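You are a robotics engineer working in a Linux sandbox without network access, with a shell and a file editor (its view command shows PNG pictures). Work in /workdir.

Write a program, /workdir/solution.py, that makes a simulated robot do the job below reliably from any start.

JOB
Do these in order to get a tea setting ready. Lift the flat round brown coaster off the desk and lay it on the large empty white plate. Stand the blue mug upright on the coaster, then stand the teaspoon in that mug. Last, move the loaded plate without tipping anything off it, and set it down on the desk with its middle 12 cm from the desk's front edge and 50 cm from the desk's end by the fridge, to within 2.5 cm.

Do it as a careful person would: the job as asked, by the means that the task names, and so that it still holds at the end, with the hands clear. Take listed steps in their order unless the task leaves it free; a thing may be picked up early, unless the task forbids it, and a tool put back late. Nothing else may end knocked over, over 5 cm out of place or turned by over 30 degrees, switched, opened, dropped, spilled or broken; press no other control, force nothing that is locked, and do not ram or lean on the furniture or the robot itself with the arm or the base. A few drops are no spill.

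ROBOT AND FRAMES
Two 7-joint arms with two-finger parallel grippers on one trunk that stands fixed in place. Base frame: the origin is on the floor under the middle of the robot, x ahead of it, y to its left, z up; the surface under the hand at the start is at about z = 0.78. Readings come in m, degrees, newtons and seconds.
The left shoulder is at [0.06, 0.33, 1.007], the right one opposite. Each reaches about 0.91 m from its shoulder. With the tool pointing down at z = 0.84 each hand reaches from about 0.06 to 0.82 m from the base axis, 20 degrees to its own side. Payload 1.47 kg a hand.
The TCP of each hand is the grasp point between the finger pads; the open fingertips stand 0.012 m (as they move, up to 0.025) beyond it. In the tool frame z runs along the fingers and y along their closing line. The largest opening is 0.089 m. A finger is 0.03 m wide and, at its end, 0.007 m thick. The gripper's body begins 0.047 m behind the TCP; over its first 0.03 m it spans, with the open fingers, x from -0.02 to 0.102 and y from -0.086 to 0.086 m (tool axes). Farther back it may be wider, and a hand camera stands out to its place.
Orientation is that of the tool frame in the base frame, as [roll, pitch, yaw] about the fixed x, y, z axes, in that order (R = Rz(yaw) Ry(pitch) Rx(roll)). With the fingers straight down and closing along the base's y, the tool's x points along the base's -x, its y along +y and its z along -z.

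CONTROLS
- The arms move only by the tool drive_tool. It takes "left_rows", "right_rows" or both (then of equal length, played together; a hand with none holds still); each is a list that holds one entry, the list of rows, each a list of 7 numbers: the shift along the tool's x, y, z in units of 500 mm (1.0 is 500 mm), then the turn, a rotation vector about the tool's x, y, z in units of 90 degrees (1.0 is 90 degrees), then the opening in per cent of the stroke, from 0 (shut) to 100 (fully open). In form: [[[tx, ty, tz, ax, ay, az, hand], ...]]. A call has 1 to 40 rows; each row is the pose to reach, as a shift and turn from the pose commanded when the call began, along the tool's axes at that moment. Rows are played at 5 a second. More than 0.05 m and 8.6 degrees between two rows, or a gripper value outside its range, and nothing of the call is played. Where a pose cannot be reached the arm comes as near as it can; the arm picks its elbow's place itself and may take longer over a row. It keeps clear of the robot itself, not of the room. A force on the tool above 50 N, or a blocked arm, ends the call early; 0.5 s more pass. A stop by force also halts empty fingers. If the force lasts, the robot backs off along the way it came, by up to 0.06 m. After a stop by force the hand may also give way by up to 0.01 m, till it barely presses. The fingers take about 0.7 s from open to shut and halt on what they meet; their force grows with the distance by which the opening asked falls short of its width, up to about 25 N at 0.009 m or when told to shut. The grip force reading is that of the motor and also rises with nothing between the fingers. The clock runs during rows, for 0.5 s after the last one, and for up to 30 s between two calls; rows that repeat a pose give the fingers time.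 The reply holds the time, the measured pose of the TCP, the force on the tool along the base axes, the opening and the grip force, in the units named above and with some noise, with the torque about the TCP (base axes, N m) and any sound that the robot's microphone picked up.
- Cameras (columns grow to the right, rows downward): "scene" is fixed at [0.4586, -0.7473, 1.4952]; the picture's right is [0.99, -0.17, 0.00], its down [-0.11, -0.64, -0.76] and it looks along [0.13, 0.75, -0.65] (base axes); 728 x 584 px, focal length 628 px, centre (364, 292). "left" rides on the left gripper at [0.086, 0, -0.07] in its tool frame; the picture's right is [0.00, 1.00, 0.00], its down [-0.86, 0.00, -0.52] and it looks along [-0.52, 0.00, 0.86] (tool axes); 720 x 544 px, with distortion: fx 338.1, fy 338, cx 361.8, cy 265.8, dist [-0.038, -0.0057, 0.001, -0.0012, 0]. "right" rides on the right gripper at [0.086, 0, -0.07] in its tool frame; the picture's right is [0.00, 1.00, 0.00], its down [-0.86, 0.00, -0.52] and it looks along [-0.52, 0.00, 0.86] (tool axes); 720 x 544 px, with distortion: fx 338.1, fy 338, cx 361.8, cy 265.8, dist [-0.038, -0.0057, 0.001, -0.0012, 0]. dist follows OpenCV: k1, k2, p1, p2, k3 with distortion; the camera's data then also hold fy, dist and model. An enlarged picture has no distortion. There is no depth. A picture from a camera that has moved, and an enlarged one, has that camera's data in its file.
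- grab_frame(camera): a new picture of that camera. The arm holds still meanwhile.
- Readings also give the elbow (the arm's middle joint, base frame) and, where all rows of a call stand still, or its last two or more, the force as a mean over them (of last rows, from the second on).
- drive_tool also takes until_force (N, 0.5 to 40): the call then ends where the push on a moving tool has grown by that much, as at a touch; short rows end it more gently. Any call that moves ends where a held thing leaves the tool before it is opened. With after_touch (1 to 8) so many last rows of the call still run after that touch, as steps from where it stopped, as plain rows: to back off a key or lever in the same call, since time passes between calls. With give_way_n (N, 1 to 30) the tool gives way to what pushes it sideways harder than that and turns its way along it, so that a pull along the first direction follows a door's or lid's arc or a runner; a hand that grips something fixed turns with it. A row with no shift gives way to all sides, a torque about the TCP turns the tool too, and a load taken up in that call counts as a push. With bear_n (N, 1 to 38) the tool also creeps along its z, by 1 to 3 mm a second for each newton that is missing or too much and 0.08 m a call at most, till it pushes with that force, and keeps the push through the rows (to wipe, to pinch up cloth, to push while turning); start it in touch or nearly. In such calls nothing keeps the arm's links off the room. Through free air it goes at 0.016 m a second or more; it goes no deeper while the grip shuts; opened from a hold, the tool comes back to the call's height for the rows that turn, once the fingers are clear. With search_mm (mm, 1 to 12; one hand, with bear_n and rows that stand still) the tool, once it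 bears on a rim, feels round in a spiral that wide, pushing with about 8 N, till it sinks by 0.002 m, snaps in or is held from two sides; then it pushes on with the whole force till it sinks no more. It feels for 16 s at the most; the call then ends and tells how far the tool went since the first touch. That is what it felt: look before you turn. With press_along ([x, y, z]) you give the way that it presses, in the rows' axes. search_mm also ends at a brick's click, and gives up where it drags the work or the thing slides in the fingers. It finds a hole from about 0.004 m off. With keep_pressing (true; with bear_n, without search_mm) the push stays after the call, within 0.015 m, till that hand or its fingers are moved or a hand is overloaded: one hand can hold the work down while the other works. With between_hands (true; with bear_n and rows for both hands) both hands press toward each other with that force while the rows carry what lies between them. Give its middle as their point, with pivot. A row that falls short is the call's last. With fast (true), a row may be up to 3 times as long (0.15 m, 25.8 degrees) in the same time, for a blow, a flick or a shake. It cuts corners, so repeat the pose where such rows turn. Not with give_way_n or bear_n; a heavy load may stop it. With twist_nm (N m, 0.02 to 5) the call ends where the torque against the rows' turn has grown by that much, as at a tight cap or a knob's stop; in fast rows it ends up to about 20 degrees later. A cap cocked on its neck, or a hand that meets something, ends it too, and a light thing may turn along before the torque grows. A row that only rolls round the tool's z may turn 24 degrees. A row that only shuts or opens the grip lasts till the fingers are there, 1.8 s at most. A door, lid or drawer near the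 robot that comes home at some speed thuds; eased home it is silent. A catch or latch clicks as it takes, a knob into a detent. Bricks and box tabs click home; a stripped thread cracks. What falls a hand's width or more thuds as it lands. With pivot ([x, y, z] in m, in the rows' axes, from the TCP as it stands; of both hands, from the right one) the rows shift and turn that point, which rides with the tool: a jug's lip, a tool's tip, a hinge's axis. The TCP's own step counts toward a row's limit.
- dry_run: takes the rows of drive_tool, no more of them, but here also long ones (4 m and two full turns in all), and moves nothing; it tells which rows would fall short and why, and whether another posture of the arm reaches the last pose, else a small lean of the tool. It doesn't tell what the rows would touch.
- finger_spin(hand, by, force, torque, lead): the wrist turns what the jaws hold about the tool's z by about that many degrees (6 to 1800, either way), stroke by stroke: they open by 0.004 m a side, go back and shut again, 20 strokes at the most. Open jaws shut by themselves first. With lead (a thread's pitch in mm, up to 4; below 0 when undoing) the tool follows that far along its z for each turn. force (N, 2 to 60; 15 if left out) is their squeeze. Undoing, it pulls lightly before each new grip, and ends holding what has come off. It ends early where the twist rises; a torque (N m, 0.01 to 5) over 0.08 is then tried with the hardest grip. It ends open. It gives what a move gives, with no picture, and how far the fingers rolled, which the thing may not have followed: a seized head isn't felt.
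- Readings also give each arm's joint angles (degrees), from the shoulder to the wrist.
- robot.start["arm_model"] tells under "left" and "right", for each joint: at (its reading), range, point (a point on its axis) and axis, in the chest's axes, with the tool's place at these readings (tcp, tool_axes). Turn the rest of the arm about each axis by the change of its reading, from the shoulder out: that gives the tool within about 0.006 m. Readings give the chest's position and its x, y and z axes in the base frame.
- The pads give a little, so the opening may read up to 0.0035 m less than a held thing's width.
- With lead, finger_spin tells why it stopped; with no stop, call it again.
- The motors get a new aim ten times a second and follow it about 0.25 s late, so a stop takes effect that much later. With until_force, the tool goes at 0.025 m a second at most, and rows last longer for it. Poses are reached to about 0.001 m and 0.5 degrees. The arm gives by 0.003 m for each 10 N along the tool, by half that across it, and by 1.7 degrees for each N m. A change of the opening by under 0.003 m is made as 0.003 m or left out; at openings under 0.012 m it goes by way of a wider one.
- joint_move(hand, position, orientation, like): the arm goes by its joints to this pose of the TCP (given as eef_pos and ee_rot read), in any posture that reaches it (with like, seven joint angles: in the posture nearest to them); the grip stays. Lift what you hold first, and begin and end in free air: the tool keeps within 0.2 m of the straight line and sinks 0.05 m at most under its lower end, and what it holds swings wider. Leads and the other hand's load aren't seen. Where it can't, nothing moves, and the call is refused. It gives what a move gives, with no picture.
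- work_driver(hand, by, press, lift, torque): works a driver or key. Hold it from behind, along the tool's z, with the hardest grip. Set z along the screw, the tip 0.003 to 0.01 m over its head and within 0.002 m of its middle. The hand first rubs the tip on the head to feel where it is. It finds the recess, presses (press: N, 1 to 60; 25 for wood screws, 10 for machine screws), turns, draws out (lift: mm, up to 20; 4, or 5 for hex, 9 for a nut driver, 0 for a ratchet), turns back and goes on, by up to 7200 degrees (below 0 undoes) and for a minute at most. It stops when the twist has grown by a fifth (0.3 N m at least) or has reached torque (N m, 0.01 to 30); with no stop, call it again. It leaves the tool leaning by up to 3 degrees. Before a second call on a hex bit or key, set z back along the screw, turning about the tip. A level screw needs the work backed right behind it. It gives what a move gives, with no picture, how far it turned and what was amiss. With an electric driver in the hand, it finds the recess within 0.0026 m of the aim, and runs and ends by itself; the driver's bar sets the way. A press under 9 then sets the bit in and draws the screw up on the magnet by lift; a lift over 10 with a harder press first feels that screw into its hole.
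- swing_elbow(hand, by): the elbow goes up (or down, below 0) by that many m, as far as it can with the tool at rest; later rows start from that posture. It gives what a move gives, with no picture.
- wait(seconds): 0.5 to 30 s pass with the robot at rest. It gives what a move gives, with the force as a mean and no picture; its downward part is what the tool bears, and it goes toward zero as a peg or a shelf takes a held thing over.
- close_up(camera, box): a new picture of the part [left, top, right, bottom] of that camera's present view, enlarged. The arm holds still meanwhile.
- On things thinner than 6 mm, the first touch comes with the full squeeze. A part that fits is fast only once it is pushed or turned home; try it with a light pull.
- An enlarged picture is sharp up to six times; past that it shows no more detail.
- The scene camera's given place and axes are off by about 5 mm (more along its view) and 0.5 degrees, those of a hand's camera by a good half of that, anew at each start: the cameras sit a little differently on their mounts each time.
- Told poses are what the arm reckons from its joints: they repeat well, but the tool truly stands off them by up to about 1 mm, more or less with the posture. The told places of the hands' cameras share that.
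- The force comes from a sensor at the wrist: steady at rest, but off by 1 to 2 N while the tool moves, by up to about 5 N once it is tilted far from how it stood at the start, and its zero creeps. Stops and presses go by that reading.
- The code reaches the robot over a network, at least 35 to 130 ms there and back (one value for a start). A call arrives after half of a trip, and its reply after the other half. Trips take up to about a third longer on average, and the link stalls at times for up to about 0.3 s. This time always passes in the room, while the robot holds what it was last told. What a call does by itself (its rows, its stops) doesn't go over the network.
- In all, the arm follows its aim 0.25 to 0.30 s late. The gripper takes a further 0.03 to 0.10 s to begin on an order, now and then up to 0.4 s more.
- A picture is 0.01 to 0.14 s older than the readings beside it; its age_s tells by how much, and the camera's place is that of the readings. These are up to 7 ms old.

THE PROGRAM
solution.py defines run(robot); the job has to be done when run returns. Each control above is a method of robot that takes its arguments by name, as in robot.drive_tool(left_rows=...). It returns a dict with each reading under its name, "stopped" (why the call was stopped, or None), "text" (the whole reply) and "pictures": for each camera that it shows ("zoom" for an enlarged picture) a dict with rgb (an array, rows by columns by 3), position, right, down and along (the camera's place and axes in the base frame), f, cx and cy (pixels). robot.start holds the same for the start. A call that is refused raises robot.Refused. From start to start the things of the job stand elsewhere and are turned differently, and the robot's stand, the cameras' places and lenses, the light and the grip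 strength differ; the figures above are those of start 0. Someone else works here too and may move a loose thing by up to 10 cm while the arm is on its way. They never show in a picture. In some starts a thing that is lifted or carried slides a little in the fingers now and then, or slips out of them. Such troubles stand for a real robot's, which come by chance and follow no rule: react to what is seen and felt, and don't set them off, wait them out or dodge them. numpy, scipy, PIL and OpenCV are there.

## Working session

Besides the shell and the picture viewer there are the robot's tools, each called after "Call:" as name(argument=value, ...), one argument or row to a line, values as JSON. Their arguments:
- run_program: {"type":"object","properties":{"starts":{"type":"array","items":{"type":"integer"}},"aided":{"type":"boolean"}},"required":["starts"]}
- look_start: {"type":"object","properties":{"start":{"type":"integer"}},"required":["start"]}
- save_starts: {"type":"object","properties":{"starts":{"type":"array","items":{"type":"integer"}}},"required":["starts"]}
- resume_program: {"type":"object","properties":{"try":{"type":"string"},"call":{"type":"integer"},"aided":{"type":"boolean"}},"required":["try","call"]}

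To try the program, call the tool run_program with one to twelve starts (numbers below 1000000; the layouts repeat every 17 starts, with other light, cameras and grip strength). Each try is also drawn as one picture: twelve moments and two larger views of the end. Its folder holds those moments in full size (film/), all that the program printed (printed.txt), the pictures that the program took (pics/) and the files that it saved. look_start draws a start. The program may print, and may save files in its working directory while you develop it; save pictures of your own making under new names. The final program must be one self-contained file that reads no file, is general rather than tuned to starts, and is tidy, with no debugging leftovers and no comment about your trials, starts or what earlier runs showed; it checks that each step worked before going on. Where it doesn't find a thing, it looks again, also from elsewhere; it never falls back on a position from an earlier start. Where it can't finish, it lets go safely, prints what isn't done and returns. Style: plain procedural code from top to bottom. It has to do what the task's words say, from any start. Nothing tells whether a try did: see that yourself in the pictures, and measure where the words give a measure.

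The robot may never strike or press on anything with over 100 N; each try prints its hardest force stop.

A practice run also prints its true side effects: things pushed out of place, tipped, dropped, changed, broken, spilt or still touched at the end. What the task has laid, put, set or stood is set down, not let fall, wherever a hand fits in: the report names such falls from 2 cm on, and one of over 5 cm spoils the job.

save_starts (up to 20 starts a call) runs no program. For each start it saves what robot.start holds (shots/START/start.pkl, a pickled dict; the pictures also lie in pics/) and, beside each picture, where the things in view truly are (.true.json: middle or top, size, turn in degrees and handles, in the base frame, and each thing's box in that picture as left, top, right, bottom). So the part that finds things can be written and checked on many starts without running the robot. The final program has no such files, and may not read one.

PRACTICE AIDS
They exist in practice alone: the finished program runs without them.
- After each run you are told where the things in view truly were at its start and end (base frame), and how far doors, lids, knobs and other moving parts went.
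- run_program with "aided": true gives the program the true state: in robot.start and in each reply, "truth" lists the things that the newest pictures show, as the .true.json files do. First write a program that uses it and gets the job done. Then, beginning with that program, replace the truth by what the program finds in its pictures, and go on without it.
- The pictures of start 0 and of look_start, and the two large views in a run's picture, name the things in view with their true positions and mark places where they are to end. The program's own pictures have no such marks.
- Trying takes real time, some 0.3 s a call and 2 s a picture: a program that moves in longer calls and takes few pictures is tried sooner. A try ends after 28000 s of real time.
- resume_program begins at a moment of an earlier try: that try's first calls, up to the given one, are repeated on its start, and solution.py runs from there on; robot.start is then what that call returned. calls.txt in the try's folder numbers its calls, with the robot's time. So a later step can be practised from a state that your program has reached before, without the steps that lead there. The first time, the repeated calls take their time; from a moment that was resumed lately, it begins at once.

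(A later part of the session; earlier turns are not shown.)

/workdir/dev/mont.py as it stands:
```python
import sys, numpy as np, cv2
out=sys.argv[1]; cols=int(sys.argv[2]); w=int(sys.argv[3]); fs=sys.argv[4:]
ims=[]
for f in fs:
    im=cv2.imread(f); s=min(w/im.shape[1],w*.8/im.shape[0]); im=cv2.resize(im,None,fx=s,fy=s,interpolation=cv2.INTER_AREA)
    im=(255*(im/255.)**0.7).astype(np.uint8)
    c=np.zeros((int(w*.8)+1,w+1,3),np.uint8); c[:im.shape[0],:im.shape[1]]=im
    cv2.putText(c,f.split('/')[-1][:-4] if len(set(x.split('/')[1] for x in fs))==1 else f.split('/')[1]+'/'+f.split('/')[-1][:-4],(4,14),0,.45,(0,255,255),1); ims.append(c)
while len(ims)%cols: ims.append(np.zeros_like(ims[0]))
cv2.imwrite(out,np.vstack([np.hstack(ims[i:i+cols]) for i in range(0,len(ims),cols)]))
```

View /workdir/runs/048_start5001/film.png

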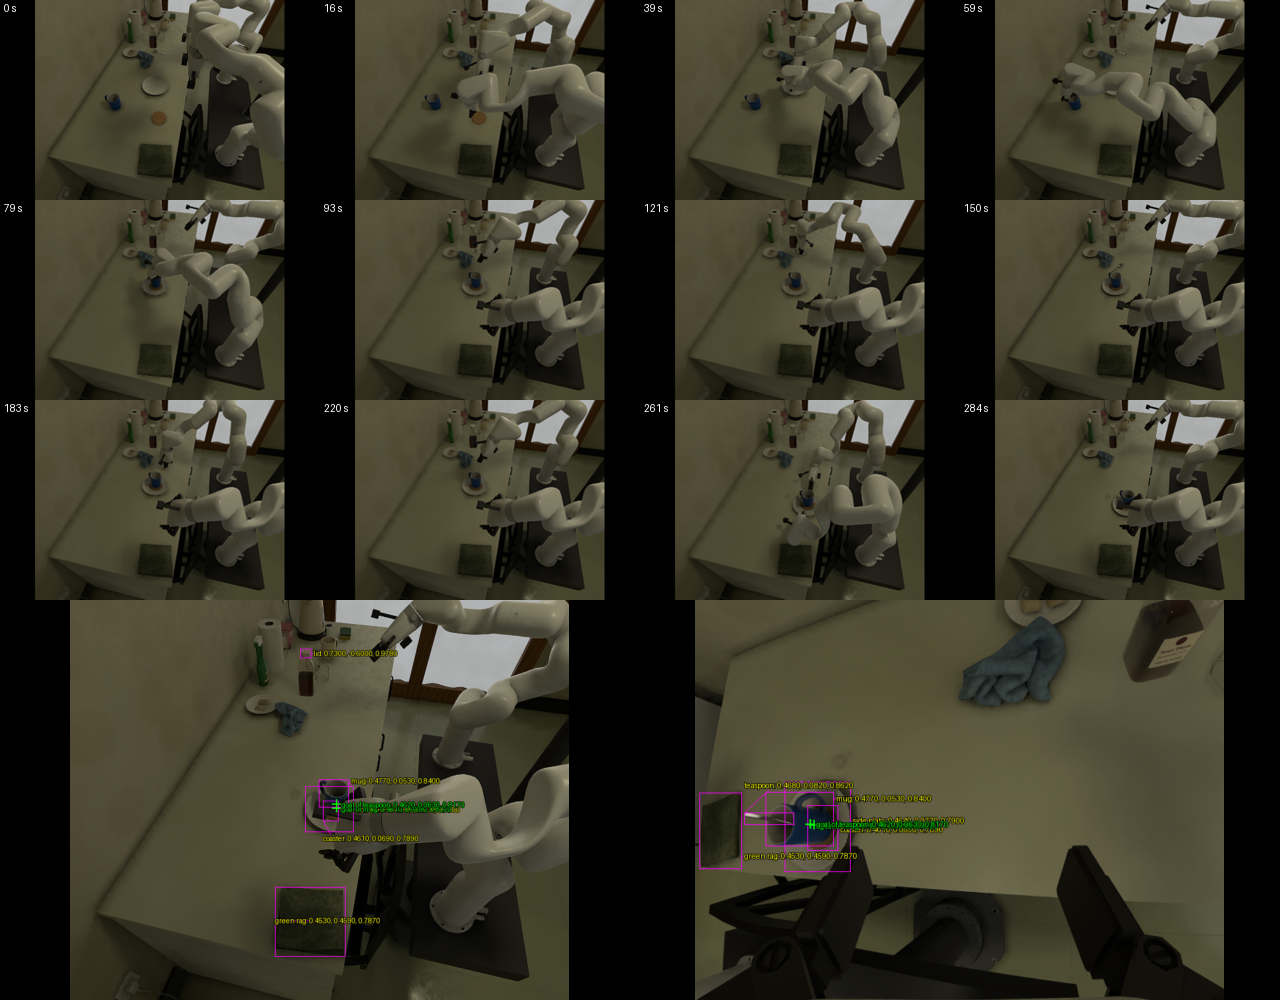

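```bash
cd /workdir && sed -n 78,112p runs/048_start5001/calls.txt | tr '\n' ';'; echo; ls runs/048_start5001/pics | grep png | tr '\n' ' '; echo; sed -n 84,112p runs/048_start5005/calls.txt | tr '\n' ';'; echo; ls runs/048_start5005/pics | grep png | tr '\n' ' '
```

```text
78 97.7 s grab_frame;79 108.1 s joint_move;80 109.9 s drive_tool;81 110.0 s grab_frame;82 114.8 s drive_tool;83 114.8 s grab_frame;84 117.6 s drive_tool;85 119.0 s drive_tool;86 121.0 s drive_tool;87 122.4 s drive_tool;88 124.2 s drive_tool;89 124.5 s grab_frame;90 126.9 s drive_tool;91 135.5 s drive_tool;92 139.5 s drive_tool;93 142.6 s drive_tool;94 144.2 s drive_tool;95 146.0 s drive_tool;96 148.5 s joint_move;97 149.9 s drive_tool;98 150.0 s grab_frame;99 150.1 s grab_frame;100 150.2 s grab_frame;101 152.9 s joint_move;102 154.7 s drive_tool;103 154.7 s grab_frame;104 156.5 s drive_tool;105 156.6 s grab_frame;106 163.6 s joint_move;107 165.4 s drive_tool;108 165.5 s grab_frame;109 170.3 s drive_tool;110 170.3 s grab_frame;111 173.2 s drive_tool;112 174.6 s drive_tool;
000_left.png 000_right.png 000_scene.png 003_left.png 008_left.png 009_right.png 010_scene.png 015_left.png 016_right.png 019_left.png 020_right.png 025_left.png 026_right.png 031_left.png 032_right.png 034_left.png 035_right.png 043_left.png 044_right.png 045_scene.png 048_left.png 051_left.png 053_left.png 055_left.png 056_right.png 060_right.png 063_left.png 064_right.png 066_left.png 067_right.png 069_left.png 070_right.png 078_left.png 079_right.png 080_scene.png 083_right.png 086_right.png 089_right.png 091_right.png 095_right.png 098_right.png 105_left.png 116_left.png 117_right.png 118_scene.png 121_right.png 123_right.png 127_right.png 129_right.png 136_left.png 143_left.png 153_left.png 154_right.png 155_scene.png 158_right.png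 160_right.png 163_right.png 166_right.png 170_left.png 171_right.png 174_left.png 175_right.png 179_left.png 180_right.png 199_left.png 200_right.png 201_scene.png 204_left.png 206_left.png 209_left.png 211_left.png 
84 120.1 s drive_tool;85 120.2 s grab_frame;86 125.1 s drive_tool;87 125.3 s grab_frame;88 128.2 s drive_tool;89 129.6 s drive_tool;90 131.6 s drive_tool;91 133.1 s drive_tool;92 134.9 s drive_tool;93 135.3 s grab_frame;94 137.1 s drive_tool;95 138.6 s drive_tool;96 141.1 s drive_tool;97 145.4 s joint_move;98 147.1 s drive_tool;99 147.2 s grab_frame;100 147.4 s grab_frame;101 147.6 s grab_frame;102 151.1 s joint_move;103 152.9 s drive_tool;104 153.1 s grab_frame;105 155.0 s drive_tool;106 155.1 s grab_frame;107 163.8 s joint_move;108 165.7 s drive_tool;109 165.8 s grab_frame;110 170.7 s drive_tool;111 170.8 s grab_frame;112 173.7 s drive_tool;
000_left.png 000_right.png 000_scene.png 003_left.png 008_left.png 009_right.png 010_scene.png 015_left.png 016_right.png 019_left.png 020_right.png 025_left.png 026_right.png 032_left.png 033_right.png 036_left.png 037_right.png 039_left.png 040_right.png 048_left.png 049_right.png 050_scene.png 054_left.png 056_left.png 058_left.png 061_left.png 062_right.png 065_right.png 068_left.png 069_right.png 071_left.png 072_right.png 074_left.png 075_right.png 084_left.png 085_right.png 086_scene.png 089_right.png 092_right.png 095_right.png 097_right.png 101_right.png 104_right.png 111_left.png 118_left.png 119_right.png 120_scene.png 123_right.png 125_right.png 129_right.png 131_right.png 138_left.png 147_left.png 157_left.png 158_right.png 159_scene.png 162_right.png 164_right.png 167_right.png 169_right.png 174_left.png 175_right.png 177_left.png 178_right.png 183_left.png 184_right.png 203_left.png 204_right.png 205_scene.png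 208_left.png 210_left.png 213_left.png 215_left.png 
```

Call:
run_program(
  starts=[5012,5013,5014,5015,5016,6001,6102,6203,6304,6405,6506,6607],
  aided=false,
)

```text
start 5012: the program ran to its end; ended at 228 s after 162 calls; force stops 0; side effects: none; picture: runs/049_start5012/film.png
truly, at the start (base frame, m): coaster middle [0.464, 0.228, 0.783], turned 28.0 degrees; side plate middle [0.571, -0.069, 0.79], turned 174.0 degrees; mug middle [0.929, 0.173, 0.827], turned -3.0 degrees; teaspoon middle [0.441, -0.305, 0.787], turned -108.0 degrees; desk top fridge end top [0.69, 0.21, 0.78], turned -90.0 degrees
truly, at the end (base frame, m): coaster middle [0.452, 0.122, 0.789], turned 29.0 degrees; side plate middle [0.451, 0.124, 0.79], turned 174.0 degrees; mug middle [0.466, 0.118, 0.84], turned -32.0 degrees; teaspoon middle [0.455, 0.148, 0.862], turned -105.0 degrees; desk top fridge end top [0.69, 0.21, 0.78], turned -90.0 degrees; green rag middle [0.453, 0.509, 0.787], its own corners [[0.347, 0.581, 0.783], [0.349, 0.566, 0.79], [0.526, 0.6, 0.79], [0.525, 0.603, 0.783]], 53% lying open; plum drink bottle middle [0.73, -0.55, 0.881], turned -82.0 degrees
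truly, parts that move: chair seat turns from 0 (shut) to 360 (open) degrees: 0 at the start, 0 to 0 on the way, 0 at the end
The tea setting is ready.

start 5013: the program ran to its end; ended at 277 s after 181 calls; force stops 0; side effects: none; picture: runs/049_start5013/film.png
truly, at the start (base frame, m): coaster middle [0.472, 0.152, 0.783], turned 148.0 degrees; side plate middle [0.549, -0.159, 0.79], turned -99.0 degrees; mug middle [0.828, -0.006, 0.827], turned 164.0 degrees; teaspoon middle [0.482, -0.327, 0.787], turned 18.0 degrees; desk top fridge end top [0.69, 0.21, 0.78], turned -90.0 degrees
truly, at the end (base frame, m): coaster middle [0.462, 0.123, 0.789], turned 149.0 degrees; side plate middle [0.463, 0.124, 0.79], turned -99.0 degrees; mug middle [0.45, 0.131, 0.84], turned 156.0 degrees; teaspoon middle [0.474, 0.142, 0.862], turned -115.0 degrees; desk top fridge end top [0.69, 0.21, 0.78], turned -90.0 degrees; green rag middle [0.453, 0.509, 0.787], its own corners [[0.347, 0.581, 0.783], [0.349, 0.566, 0.79], [0.526, 0.6, 0.79], [0.525, 0.603, 0.783]], 53% lying open; lid middle [0.73, -0.55, 0.978], turned -82.0 degrees; plum drink bottle middle [0.73, -0.55, 0.881], turned -82.0 degrees
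truly, parts that move: chair seat turns from 0 (shut) to 360 (open) degrees: 0 at the start, 0 to 0 on the way, 0 at the end; top desk drawer slides from 0 (shut) to 340 (open) mm: 0 at the start, 0 to 0 on the way, 0 at the end
The tea setting is ready.

start 5014: the program ran to its end; ended at 746 s after 458 calls; force stops 1, the hardest at 50 N; side effects: none; picture: runs/049_start5014/film.png
truly, at the start (base frame, m): coaster middle [0.427, 0.333, 0.783], turned -41.0 degrees; side plate middle [0.544, -0.013, 0.79], turned 99.0 degrees; mug middle [0.758, 0.024, 0.827], turned 15.0 degrees; teaspoon middle [0.591, -0.285, 0.787], turned 113.0 degrees; desk top fridge end top [0.69, 0.21, 0.78], turned -90.0 degrees
truly, at the end (base frame, m): coaster middle [0.542, -0.01, 0.789], turned -42.0 degrees; side plate middle [0.544, -0.013, 0.79], turned 99.0 degrees; mug middle [0.561, 0.001, 0.84], turned 13.0 degrees; teaspoon middle [0.544, 0.021, 0.864], turned -99.0 degrees; desk top fridge end top [0.69, 0.21, 0.78], turned -90.0 degrees; green rag middle [0.453, 0.509, 0.787], its own corners [[0.347, 0.581, 0.783], [0.349, 0.566, 0.79], [0.526, 0.6, 0.79], [0.525, 0.603, 0.783]], 53% lying open; lid middle [0.73, -0.55, 0.978], turned -82.0 degrees; plum drink bottle middle [0.73, -0.55, 0.881], turned -82.0 degrees
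truly, parts that move: wide desk drawer slides from 0 (shut) to 340 (open) mm: 0 at the start, 0 to 0 on the way, 0 at the end; chair seat turns from 0 (shut) to 360 (open) degrees: 0 at the start, 0 to 0 on the way, 0 at the end; surface cleaner bottle trigger turns from 0 (shut) to 20 (open) degrees: -0 at the start, -0 to -0 on the way, -0 at the end
Not done: teaspoon in the mug, plate at its place, setting whole at the end (the teaspoon would not go into the mug).

start 5015: the program ran to its end; ended at 238 s after 160 calls; force stops 0; side effects: none; picture: runs/049_start5015/film.png
truly, at the start (base frame, m): coaster middle [0.482, 0.204, 0.783], turned -38.0 degrees; side plate middle [0.594, -0.025, 0.79], turned 81.0 degrees; mug middle [0.917, 0.137, 0.827], turned -160.0 degrees; teaspoon middle [0.523, -0.289, 0.787], turned -159.0 degrees; desk top fridge end top [0.69, 0.21, 0.78], turned -90.0 degrees
truly, at the end (base frame, m): coaster middle [0.46, 0.123, 0.789], turned -39.0 degrees; side plate middle [0.46, 0.12, 0.79], turned 81.0 degrees; mug middle [0.442, 0.129, 0.84], turned 167.0 degrees; teaspoon middle [0.464, 0.144, 0.862], turned -102.0 degrees; desk top fridge end top [0.69, 0.21, 0.78], turned -90.0 degrees; green rag middle [0.453, 0.509, 0.787], its own corners [[0.347, 0.581, 0.783], [0.349, 0.566, 0.79], [0.526, 0.6, 0.79], [0.525, 0.603, 0.783]], 53% lying open; plum drink bottle middle [0.73, -0.55, 0.881], turned -82.0 degrees
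truly, parts that move: wide desk drawer slides from 0 (shut) to 340 (open) mm: 0 at the start, 0 to 0 on the way, 0 at the end; chair seat turns from 0 (shut) to 360 (open) degrees: 0 at the start, 0 to 0 on the way, 0 at the end; top desk drawer slides from 0 (shut) to 340 (open) mm: 0 at the start, 0 to 0 on the way, 0 at the end
The tea setting is ready.

start 5016: the program ran to its end; ended at 256 s after 177 calls; force stops 0; side effects: none; picture: runs/049_start5016/film.png
truly, at the start (base frame, m): coaster middle [0.547, 0.369, 0.783], turned -44.0 degrees; side plate middle [0.526, 0.059, 0.79], turned -170.0 degrees; mug middle [0.727, 0.079, 0.827], turned 144.0 degrees; teaspoon middle [0.489, -0.272, 0.787], turned -42.0 degrees; desk top fridge end top [0.69, 0.26, 0.78], turned -90.0 degrees
truly, at the end (base frame, m): coaster middle [0.457, 0.169, 0.789], turned -39.0 degrees; side plate middle [0.459, 0.166, 0.79], turned -165.0 degrees; mug middle [0.441, 0.179, 0.84], turned 151.0 degrees; teaspoon middle [0.454, 0.188, 0.861], turned -83.0 degrees; desk top fridge end top [0.69, 0.26, 0.78], turned -90.0 degrees; lid middle [0.73, -0.5, 0.978], turned -82.0 degrees; green rag middle [0.453, 0.559, 0.787], its own corners [[0.347, 0.631, 0.783], [0.349, 0.616, 0.79], [0.526, 0.65, 0.79], [0.525, 0.653, 0.783]], 53% lying open; plum drink bottle middle [0.73, -0.5, 0.881], turned -82.0 degrees
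truly, parts that move: wide desk drawer slides from 0 (shut) to 340 (open) mm: 0 at the start, 0 to 0 on the way, 0 at the end; chair seat turns from 0 (shut) to 360 (open) degrees: 0 at the start, 0 to 0 on the way, 0 at the end; top desk drawer slides from 0 (shut) to 340 (open) mm: 0 at the start, 0 to 0 on the way, 0 at the end
The tea setting is ready.

start 6001: the program ran to its end; ended at 242 s after 166 calls; force stops 0; side effects: none; picture: runs/049_start6001/film.png
truly, at the start (base frame, m): coaster middle [0.482, 0.204, 0.783], turned -38.0 degrees; side plate middle [0.594, -0.025, 0.79], turned 81.0 degrees; mug middle [0.917, 0.137, 0.827], turned -160.0 degrees; teaspoon middle [0.523, -0.289, 0.787], turned -159.0 degrees; desk top fridge end top [0.69, 0.21, 0.78], turned -90.0 degrees
truly, at the end (base frame, m): coaster middle [0.463, 0.118, 0.789], turned -38.0 degrees; side plate middle [0.458, 0.122, 0.79], turned 82.0 degrees; mug middle [0.445, 0.119, 0.84], turned 162.0 degrees; teaspoon middle [0.464, 0.135, 0.862], turned -104.0 degrees; desk top fridge end top [0.69, 0.21, 0.78], turned -90.0 degrees; green rag middle [0.453, 0.509, 0.787], its own corners [[0.347, 0.581, 0.783], [0.349, 0.566, 0.79], [0.526, 0.6, 0.79], [0.525, 0.603, 0.783]], 53% lying open; lid middle [0.73, -0.55, 0.978], turned -82.0 degrees; plum drink bottle middle [0.73, -0.55, 0.881], turned -82.0 degrees
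truly, parts that move: chair seat turns from 0 (shut) to 360 (open) degrees: 0 at the start, 0 to 0 on the way, 0 at the end
The tea setting is ready.

start 6102: the program ran to its end; ended at 235 s after 159 calls; force stops 0; side effects: none; picture: runs/049_start6102/film.png
truly, at the start (base frame, m): coaster middle [0.427, 0.333, 0.783], turned -41.0 degrees; side plate middle [0.544, -0.013, 0.79], turned 99.0 degrees; mug middle [0.758, 0.025, 0.827], turned 15.0 degrees; teaspoon middle [0.591, -0.285, 0.787], turned 113.0 degrees; desk top fridge end top [0.69, 0.21, 0.78], turned -90.0 degrees; green rag middle [0.453, 0.509, 0.787], its own corners [[0.346, 0.581, 0.783], [0.349, 0.566, 0.79], [0.526, 0.6, 0.79], [0.525, 0.603, 0.783]], 53% lying open
truly, at the end (base frame, m): coaster middle [0.457, 0.115, 0.789], turned -40.0 degrees; side plate middle [0.457, 0.116, 0.79], turned 99.0 degrees; mug middle [0.478, 0.115, 0.84], turned 5.0 degrees; teaspoon middle [0.464, 0.136, 0.863], turned -92.0 degrees; desk top fridge end top [0.69, 0.21, 0.78], turned -90.0 degrees; green rag middle [0.453, 0.509, 0.787], its own corners [[0.346, 0.581, 0.783], [0.349, 0.566, 0.79], [0.526, 0.6, 0.79], [0.525, 0.603, 0.783]], 53% lying open; plum drink bottle middle [0.73, -0.55, 0.881], turned -82.0 degrees
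truly, parts that move: chair seat turns from 0 (shut) to 360 (open) degrees: 0 at the start, 0 to 0 on the way, 0 at the end; top desk drawer slides from 0 (shut) to 340 (open) mm: 0 at the start, 0 to 0 on the way, 0 at the end
The tea setting is ready.

start 6203: the program ran to its end; ended at 250 s after 161 calls; force stops 0; side effects: none; picture: runs/049_start6203/film.png
truly, at the start (base frame, m): coaster middle [0.472, 0.152, 0.783], turned 148.0 degrees; side plate middle [0.549, -0.159, 0.79], turned -99.0 degrees; mug middle [0.828, -0.006, 0.827], turned 164.0 degrees; teaspoon middle [0.482, -0.327, 0.787], turned 18.0 degrees; desk top fridge end top [0.69, 0.21, 0.78], turned -90.0 degrees
truly, at the end (base frame, m): coaster middle [0.463, 0.128, 0.789], turned 150.0 degrees; side plate middle [0.462, 0.126, 0.79], turned -99.0 degrees; mug middle [0.446, 0.137, 0.84], turned 162.0 degrees; teaspoon middle [0.469, 0.15, 0.862], turned -111.0 degrees; desk top fridge end top [0.69, 0.21, 0.78], turned -90.0 degrees; green rag middle [0.453, 0.509, 0.787], its own corners [[0.347, 0.581, 0.783], [0.349, 0.566, 0.79], [0.526, 0.6, 0.79], [0.525, 0.603, 0.783]], 53% lying open; lid middle [0.73, -0.55, 0.978], turned -82.0 degrees; plum drink bottle middle [0.73, -0.55, 0.881], turned -82.0 degrees
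truly, parts that move: chair seat turns from 0 (shut) to 360 (open) degrees: 0 at the start, 0 to 0 on the way, 0 at the end; top desk drawer slides from 0 (shut) to 340 (open) mm: 0 at the start, 0 to 0 on the way, 0 at the end
The tea setting is ready.

start 6304: the program ran to its end; ended at 281 s after 184 calls; force stops 0; side effects: none; picture: runs/049_start6304/film.png
truly, at the start (base frame, m): coaster middle [0.464, 0.228, 0.783], turned 28.0 degrees; side plate middle [0.571, -0.069, 0.79], turned 174.0 degrees; mug middle [0.929, 0.173, 0.827], turned -3.0 degrees; teaspoon middle [0.441, -0.305, 0.787], turned -108.0 degrees; desk top fridge end top [0.69, 0.21, 0.78], turned -90.0 degrees; green rag middle [0.453, 0.509, 0.787], its own corners [[0.346, 0.581, 0.783], [0.349, 0.566, 0.79], [0.526, 0.6, 0.79], [0.525, 0.603, 0.783]], 53% lying open
truly, at the end (base frame, m): coaster middle [0.461, 0.119, 0.789], turned 33.0 degrees; side plate middle [0.461, 0.119, 0.79], turned 179.0 degrees; mug middle [0.477, 0.109, 0.84], turned -28.0 degrees; teaspoon middle [0.466, 0.136, 0.862], turned -101.0 degrees; desk top fridge end top [0.69, 0.21, 0.78], turned -90.0 degrees; green rag middle [0.453, 0.509, 0.787], its own corners [[0.346, 0.581, 0.783], [0.349, 0.566, 0.79], [0.526, 0.6, 0.79], [0.525, 0.603, 0.783]], 53% lying open; lid middle [0.73, -0.55, 0.978], turned -82.0 degrees; plum drink bottle middle [0.73, -0.55, 0.881], turned -82.0 degrees
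truly, parts that move: wide desk drawer slides from 0 (shut) to 340 (open) mm: 0 at the start, 0 to 0 on the way, 0 at the end; chair seat turns from 0 (shut) to 360 (open) degrees: 0 at the start, 0 to 0 on the way, 0 at the end; top desk drawer slides from 0 (shut) to 340 (open) mm: 0 at the start, 0 to 0 on the way, 0 at the end
The tea setting is ready.

start 6405: the program ran to its end; ended at 241 s after 160 calls; force stops 0; side effects: none; picture: runs/049_start6405/film.png
truly, at the start (base frame, m): coaster middle [0.423, 0.014, 0.783], turned -85.0 degrees; side plate middle [0.706, -0.049, 0.79], turned 10.0 degrees; mug middle [0.594, 0.198, 0.827], turned 5.0 degrees; teaspoon middle [0.487, -0.458, 0.787], turned 78.0 degrees; desk top fridge end top [0.69, 0.21, 0.78], turned -90.0 degrees; blue rag middle [0.743, -0.321, 0.804], its own corners [[0.734, -0.284, 0.783], [0.684, -0.386, 0.783], [0.815, -0.365, 0.786], [0.717, -0.212, 0.783]], 31% lying open
truly, at the end (base frame, m): coaster middle [0.46, 0.122, 0.789], turned -74.0 degrees; side plate middle [0.46, 0.123, 0.79], turned 20.0 degrees; mug middle [0.479, 0.121, 0.84], turned 1.0 degrees; teaspoon middle [0.466, 0.139, 0.861], turned -96.0 degrees; desk top fridge end top [0.69, 0.21, 0.78], turned -90.0 degrees; green rag middle [0.453, 0.509, 0.787], its own corners [[0.346, 0.581, 0.783], [0.349, 0.566, 0.79], [0.526, 0.6, 0.79], [0.525, 0.603, 0.783]], 53% lying open; lid middle [0.73, -0.55, 0.978], turned -82.0 degrees; plum drink bottle middle [0.73, -0.55, 0.881], turned -82.0 degrees
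truly, parts that move: top desk drawer slides from 0 (shut) to 340 (open) mm: 0 at the start, 0 to 0 on the way, 0 at the end; chair seat turns from 0 (shut) to 360 (open) degrees: 0 at the start, 0 to 0 on the way, 0 at the end
The tea setting is ready.

start 6506: the program ran to its end; ended at 233 s after 162 calls; force stops 0; side effects: none; picture: runs/049_start6506/film.png
truly, at the start (base frame, m): coaster middle [0.431, 0.072, 0.783], turned -150.0 degrees; side plate middle [0.736, -0.041, 0.79], turned 82.0 degrees; mug middle [0.665, 0.273, 0.827], turned -1.0 degrees; teaspoon middle [0.414, -0.153, 0.787], turned -134.0 degrees; desk top fridge end top [0.69, 0.26, 0.78], turned -90.0 degrees
truly, at the end (base frame, m): coaster middle [0.459, 0.181, 0.789], turned -124.0 degrees; side plate middle [0.457, 0.181, 0.79], turned 107.0 degrees; mug middle [0.479, 0.174, 0.84], turned 0.0 degrees; teaspoon middle [0.46, 0.188, 0.86], turned -102.0 degrees; desk top fridge end top [0.69, 0.26, 0.78], turned -90.0 degrees; lid middle [0.73, -0.5, 0.978], turned -82.0 degrees; green rag middle [0.453, 0.559, 0.787], its own corners [[0.346, 0.631, 0.783], [0.349, 0.616, 0.79], [0.526, 0.65, 0.79], [0.525, 0.653, 0.783]], 53% lying open; plum drink bottle middle [0.73, -0.5, 0.881], turned -82.0 degrees
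truly, parts that move: chair seat turns from 0 (shut) to 360 (open) degrees: 0 at the start, 0 to 0 on the way, 0 at the end
The tea setting is ready.

start 6607: the program ran to its end; ended at 240 s after 165 calls; force stops 0; side effects: none; picture: runs/049_start6607/film.png
truly, at the start (base frame, m): coaster middle [0.44, 0.109, 0.783], turned 8.0 degrees; side plate middle [0.676, 0.11, 0.79], turned 95.0 degrees; mug middle [0.642, 0.345, 0.827], turned -128.0 degrees; teaspoon middle [0.548, -0.374, 0.787], turned -175.0 degrees; desk top fridge end top [0.69, 0.21, 0.78], turned -90.0 degrees; green rag middle [0.453, 0.509, 0.787], its own corners [[0.347, 0.581, 0.783], [0.349, 0.566, 0.79], [0.526, 0.6, 0.79], [0.525, 0.603, 0.783]], 53% lying open
truly, at the end (base frame, m): coaster middle [0.462, 0.121, 0.789], turned 8.0 degrees; side plate middle [0.462, 0.122, 0.79], turned 95.0 degrees; mug middle [0.439, 0.114, 0.84], turned -149.0 degrees; teaspoon middle [0.456, 0.146, 0.863], turned -100.0 degrees; desk top fridge end top [0.69, 0.21, 0.78], turned -90.0 degrees; green rag middle [0.453, 0.509, 0.787], its own corners [[0.347, 0.581, 0.783], [0.349, 0.566, 0.79], [0.526, 0.6, 0.79], [0.525, 0.603, 0.783]], 53% lying open; lid middle [0.73, -0.55, 0.978], turned -82.0 degrees; plum drink bottle middle [0.73, -0.55, 0.881], turned -82.0 degrees
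truly, parts that move: chair seat turns from 0 (shut) to 360 (open) degrees: 0 at the start, 0 to 0 on the way, 0 at the end
The tea setting is ready.
```

View /workdir/runs/049_start5014/film.png

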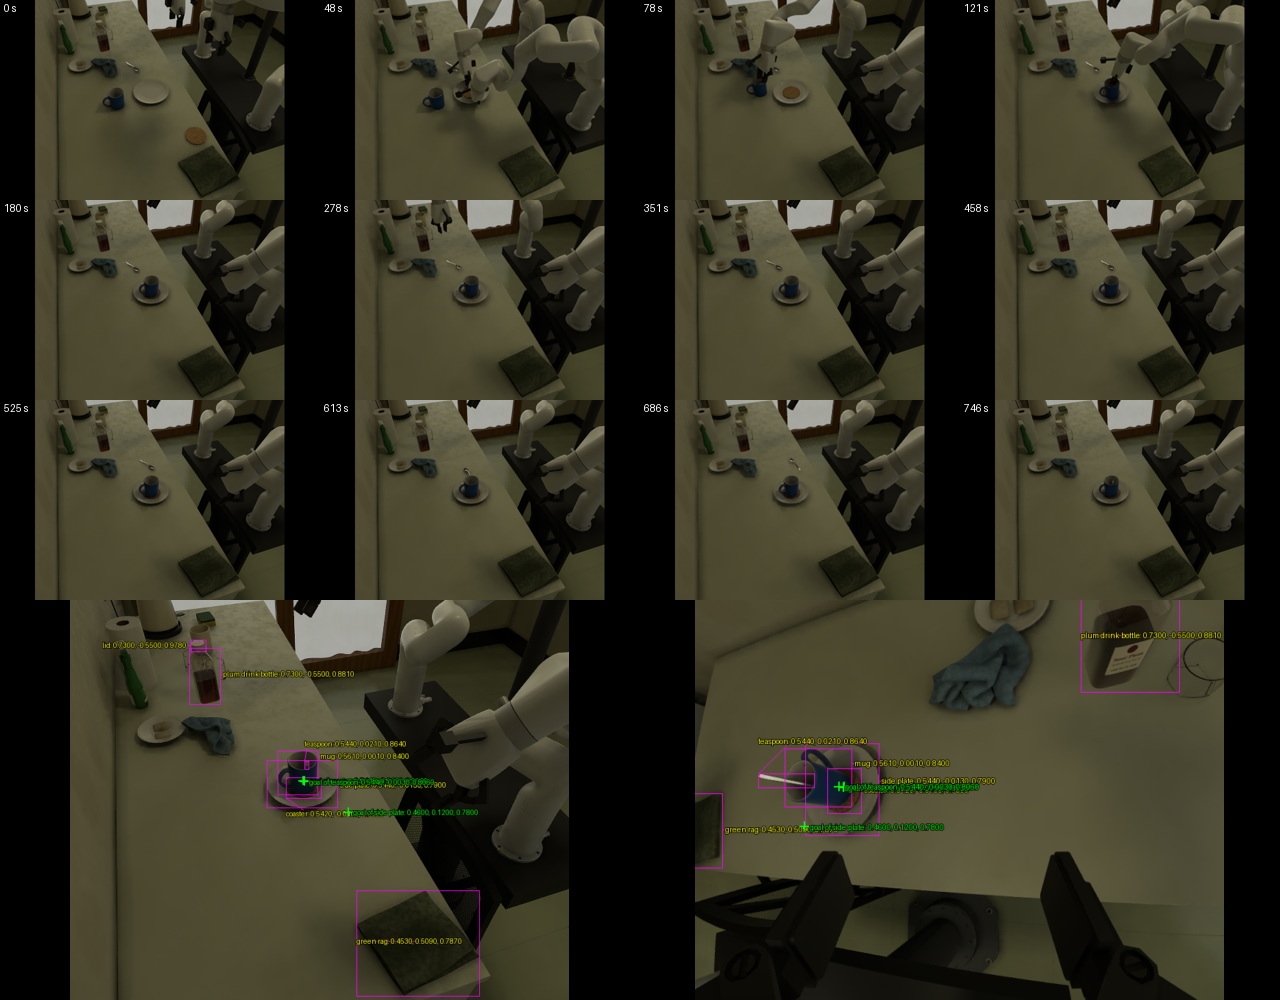

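```bash
cd /workdir && d=runs/049_start5014; sed -E 's/.*(drive_tool|grab_frame|joint_move).*/\1/' $d/calls.txt | sed 's/drive_tool/d/;s/grab_frame/g/;s/joint_move/J/' | tr -d '\n'; echo; grep -vE '(drive_tool|grab_frame|joint_move)$' $d/calls.txt | head; ls $d/pics | grep png | tr '\n' ' '; cat $d/printed.txt; ls dev; cat $d/pics/078_left.json 2>/dev/null | head -c 1500
```

```text
JdgJJdgggJJdggdggdddggddddggdggdggddJJdgggJdgdgddJdgggJdgdgdgdggddgdggdggdggdddJdgggJdgdgJdJdgdgdgdggddgdggdggdggdddJdgggJdgdgJdgdgJdgdgdddddJdgggJdgdgJdgdgdddddJdgggJdgdgJdgdgdddddJdgggJdgdgJdddddddJdgggJdgdgJdgdgdddddJdgggJdgdgJdgdgdddddJdgggJdgdgJdgdgdddddJdgggJdgdgJddddddJdgggJdgdgJdgdgdddddJdgggJdgdgJdgdgdddddJdgggJdgdgJdgdgdddddJdgggJdgdgJddddddJdgggJdgdgJdgdgdddddgdddddJdgggJdgdgJdddddddddJdgggJdgdgJdgdgdddddddJdgggJdgdgJdgdgdddddgdddddgdddddJdggg
000_left.png 000_right.png 000_scene.png 003_left.png 008_left.png 009_right.png 010_scene.png 015_left.png 016_right.png 019_left.png 020_right.png 025_left.png 026_right.png 033_left.png 034_right.png 036_left.png 037_right.png 039_left.png 040_right.png 048_left.png 049_right.png 050_scene.png 053_left.png 056_left.png 062_left.png 063_right.png 064_scene.png 067_right.png 070_right.png 072_right.png 074_right.png 075_left.png 079_left.png 081_right.png 082_left.png 084_right.png 086_left.png 088_right.png 089_left.png 097_left.png 098_right.png 099_scene.png 102_right.png 105_right.png 111_left.png 113_left.png 115_left.png 118_left.png 119_right.png 122_right.png 124_left.png 125_right.png 127_left.png 128_right.png 131_left.png 132_right.png 139_left.png 140_right.png 141_scene.png 144_right.png 146_right.png 150_right.png 152_right.png 156_right.png 158_right.png 168_left.png 169_right.png 170_scene.png 173_right.png 175_right.png 179_right.png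 181_right.png 190_left.png 191_right.png 192_scene.png 195_right.png 197_right.png 201_right.png 203_right.png 212_left.png 213_right.png 214_scene.png 217_right.png 219_right.png 232_left.png 233_right.png 234_scene.png 237_right.png 239_right.png 243_right.png 245_right.png 254_left.png 255_right.png 256_scene.png 259_right.png 261_right.png 264_right.png 267_right.png 275_left.png 276_right.png 277_scene.png 280_right.png 282_right.png 285_right.png 288_right.png 296_left.png 297_right.png 298_scene.png 301_right.png 303_right.png 314_left.png 315_right.png 316_scene.png 319_right.png 321_right.png 324_right.png 326_right.png 335_left.png 336_right.png 337_scene.png 340_right.png 342_right.png 345_right.png 347_right.png 356_left.png 357_right.png 358_scene.png 361_right.png 363_right.png 366_right.png 368_right.png 377_left.png 378_right.png 379_scene.png 382_right.png 384_right.png 395_left.png 396_right.png 397_scene.png 400_right.png 402_right.png 405_right.png 407_right.png 414_left.png 422_left.png 423_right.png 424_scene.png 427_right.png 429_right.png 443_left.png 444_right.png 445_scene.png 448_right.png 450_right.png 453_right.png 455_right.png 466_left.png 467_right.png 468_scene.png 471_right.png 473_right.png 476_right.png 478_right.png 484_left.png 491_left.png 499_left.png 500_right.png 501_scene.png Not done: teaspoon in the mug, plate at its place, setting whole at the end (the teaspoon would not go into the mug).
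base.py
data.py
e1.py
e10.py
e11.py
e2.py
e3.py
e4.py
e5.py
e6.py
e7.py
e8.py
e9.py
edlib.py
held.pkl
left0.png
left1.png
left2.png
lg.sh
m.png
m2.png
mask0left.png
mask0right.png
mask0scene.png
mask1left.png
mask1right.png
mask1scene.png
mask2left.png
mask2right.png
mask2scene.png
mk.sh
mont.py
old
ov.py
p0_head.py
p1_see.py
p2_move.py
p3_job.py
p9_dbg.py
pic.py
probe.py
right0.png
right1.png
right2.png
scene0.png
scene1.png
scene2.png
sum.py
t1.py
t10.py
t11.py
t12.py
t13.py
t14.py
t15.py
t16.py
t17.py
t18.py
t19.py
t2.py
t20.py
t21.py
t22.py
t23.py
t24.py
t25.py
t26.py
t27.py
t28.py
t29.py
t3.py
t30.py
t31.py
t32.py
t33.py
t34.py
t35.py
t36.py
t37.py
t38.py
t39.py
t4.py
t40.py
t41.py
t5.py
t6.py
t7.py
t8.py
t9.py
x0.py
x1.py
x2.py
x3.py
x4.py
x4.sh
x5.py
```

```bash
cd /workdir && mkdir -p dev/old/final4 && cp solution.py dev/p*.py dev/old/final4/ && cat dev/mk.sh && cat dev/p9_dbg.py && sh dev/mk.sh && python3 dev/mont.py dev/m.png 3 520 runs/049_start5014/pics/{156,158,179,181,201,203}_right.png
```

```text
cd /workdir; cat dev/p0_head.py dev/p1_see.py dev/p2_move.py dev/p3_job.py > solution.py
[ "$1" = final ] || cat dev/p9_dbg.py >> solution.py
python3 -c "import ast;ast.parse(open('solution.py').read())"


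# ---- DEBUG OVERLAY (development only)
import sys as _sys, pickle as _pk, time as _t
_print=print; _log=open('log.txt','w')
def print(*a):
    _print(*a,file=_log,flush=True)
    if a and str(a[0]).startswith(('Not','The','END','Still')): _print(*a)
_D={'truth':{}, 'n':0, 'pics':[]}
_call,_spot,_run,_develop,_md=call,spot,run,develop,measure_desk
_NAME={'plate':'side plate','fallen teaspoon':'teaspoon','teaspoon at hand':'teaspoon'}
def _who():
    f=_sys._getframe(2); out=[]
    while f and len(out)<2:
        n=f.f_code.co_name
        if n not in('play','glide','move','shift','steer','creep','<listcomp>','<genexpr>','look','call','<lambda>'): out.append('%s:%d'%(n,f.f_lineno))
        f=f.f_back
    return '<'.join(out)
def _f(v,k=1): return '['+' '.join('%.*f'%(k,x) for x in v)+']'
def call(control,**a):
    _D['n']+=1
    try: r=_call(control,**a)
    except Exception as e:
        print('#%d %s %s REFUSED %s'%(_D['n'],control,_who(),e)); raise
    if r.get('truth'):
        _D['now']={t['name']:t for t in r['truth']}; 
        for n,t in _D['now'].items():
            o=_D['truth'].get(n)
            if n in('coaster','side plate','mug','teaspoon') and (o is None or np.abs(np.array(o['centre'])-t['centre']).max()>0.0015 or abs(o['tilt']-t['tilt'])>1):
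                print('      T',n,t['centre'],t['yaw'],'tilt',t['tilt'],t['foot_top_z']); _D['truth'][n]=t
            elif o is None: _D['truth'][n]=t
    if control in('drive_tool','joint_move'):
        hs=[h for h in HANDS if h+'_rows' in a or a.get('hand')==h]
        print('#%d t%.0f %s'%(_D['n'],r['time_s'],_who()),*['%s p%s F%s o%.4f%s'%(h[0],_f(r[h+'_eef_pos'],4),_f(r[h+'_ft_force']),r[h+'_opening'],' q'+_f(r[h+'_joint angles'],0)) for h in hs],('STOP '+r['stopped'][:110]) if r['stopped'] else '')
        for l in r['text'].split('\n'):
            if not l.startswith(('stops so far','left_','right_','time_s','chest','left joints','right joints','stopped','truth')) and l.strip(): print('      TXT',l[:200])
        for h in hs:
            if r[h+'_elbow'][2]<1.05: print('      LOW ELBOW',h,r[h+'_elbow'])
    return r
def develop(pic,camera):
    p=_develop(pic,camera); p['camera']=camera; p['n']=_D['n']
    _D['pics'].append({'pic':{k:v for k,v in pic.items() if k!='rgb'},'camera':camera,'n':_D['n'],'readings':{k:v for k,v in S['readings'].items() if k not in('pictures','truth','arm_model')},'truth':dict(_D['truth']),'jpg':cv2.imencode('.png',pic['rgb'])[1] if 0 else None})
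    return p
def spot(name,pics,near=None,*a,**k):
    r=_spot(name,pics,near,*a,**k); t=_D['truth'].get(_NAME.get(name,name)); e=''
    if r is not None and t:
        c=np.array(t['centre'])
        if name=='mug': c=c-0.019*heading(t['yaw'])
        e='err '+_f((r['at']-c)[:2]*1000,0)+(' yaw %.0f'%wrap(r['yaw']-t['yaw']) if 'yaw' in r else '')
    print('   see',name,_who(),''.join(p['camera'][0] for p in pics),'#%d'%pics[-1]['n'],'NONE' if r is None else '%s %.2f %s'%(_f(r['at'][:2],3),r['score'],e))
    return r
def measure_desk(*a):
    _md(*a); t=_D['truth'].get('desk top fridge end')
    print('   goal',_f(S['goal'][:2],4),'yaw %.1f'%bearing(S['inward']),'err '+_f((S['goal'][:2]-np.array(t['top'][:2])+[0.23,0.09])*1000,0) if t else '')
def _wrap(name):
    f=globals()[name]
    def g(*a,**k):
        r=f(*a,**k); print('   choose',name,{k:np.round(v,3).tolist() for k,v in r.items() if k not in("name","lean","opening","left","right","radius")} if isinstance(r,dict) else r); return r
    globals()[name]=g
for _n in [n for n in list(globals()) if n.startswith(('choose_','streak_')) and n not in('choose_coaster_hold','choose_spoon_way')]: _wrap(_n)
def run(robot):
    for t in robot.start.get('truth') or []: _D['truth'][t['name']]=t
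    try: _run(robot)
    finally:
        _pk.dump({'pics':_D['pics'],'arm_model':robot.start['arm_model'],'S':{k:S.get(k) for k in('desk','desk colour','corner','inward','along','goal','arm')}},open('dbg.pkl','wb'))
        print('END calls',_D['n'],'t',S['readings']['time_s'])
```

Call:
run_program(
  starts=[5014],
  aided=true,
)

```text
start 5014: the program ran to its end; ended at 664 s after 388 calls; force stops 0; side effects: none; picture: runs/050_start5014/film.png
truly, at the start (base frame, m): coaster middle [0.427, 0.333, 0.783], turned -41.0 degrees; side plate middle [0.544, -0.013, 0.79], turned 99.0 degrees; mug middle [0.758, 0.024, 0.827], turned 15.0 degrees; teaspoon middle [0.591, -0.285, 0.787], turned 113.0 degrees; desk top fridge end top [0.69, 0.21, 0.78], turned -90.0 degrees
truly, at the end (base frame, m): coaster middle [0.544, -0.012, 0.789], turned -41.0 degrees; side plate middle [0.544, -0.013, 0.79], turned 99.0 degrees; mug middle [0.565, -0.006, 0.84], turned 1.0 degrees; teaspoon middle [0.567, -0.305, 0.787], turned 73.0 degrees; desk top fridge end top [0.69, 0.21, 0.78], turned -90.0 degrees; green rag middle [0.453, 0.509, 0.787], its own corners [[0.347, 0.581, 0.783], [0.349, 0.566, 0.79], [0.526, 0.6, 0.79], [0.525, 0.603, 0.783]], 53% lying open; lid middle [0.73, -0.55, 0.978], turned -82.0 degrees; plum drink bottle middle [0.73, -0.55, 0.881], turned -82.0 degrees
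truly, parts that move: wide desk drawer slides from 0 (shut) to 340 (open) mm: 0 at the start, 0 to 0 on the way, 0 at the end; chair seat turns from 0 (shut) to 360 (open) degrees: 0 at the start, 0 to 0 on the way, 0 at the end; surface cleaner bottle trigger turns from 0 (shut) to 20 (open) degrees: -0 at the start, -0 to -0 on the way, -0 at the end
Not done: teaspoon in the mug, plate at its place, setting whole at the end (the teaspoon would not go into the mug).
END calls 388 t 664.3
```

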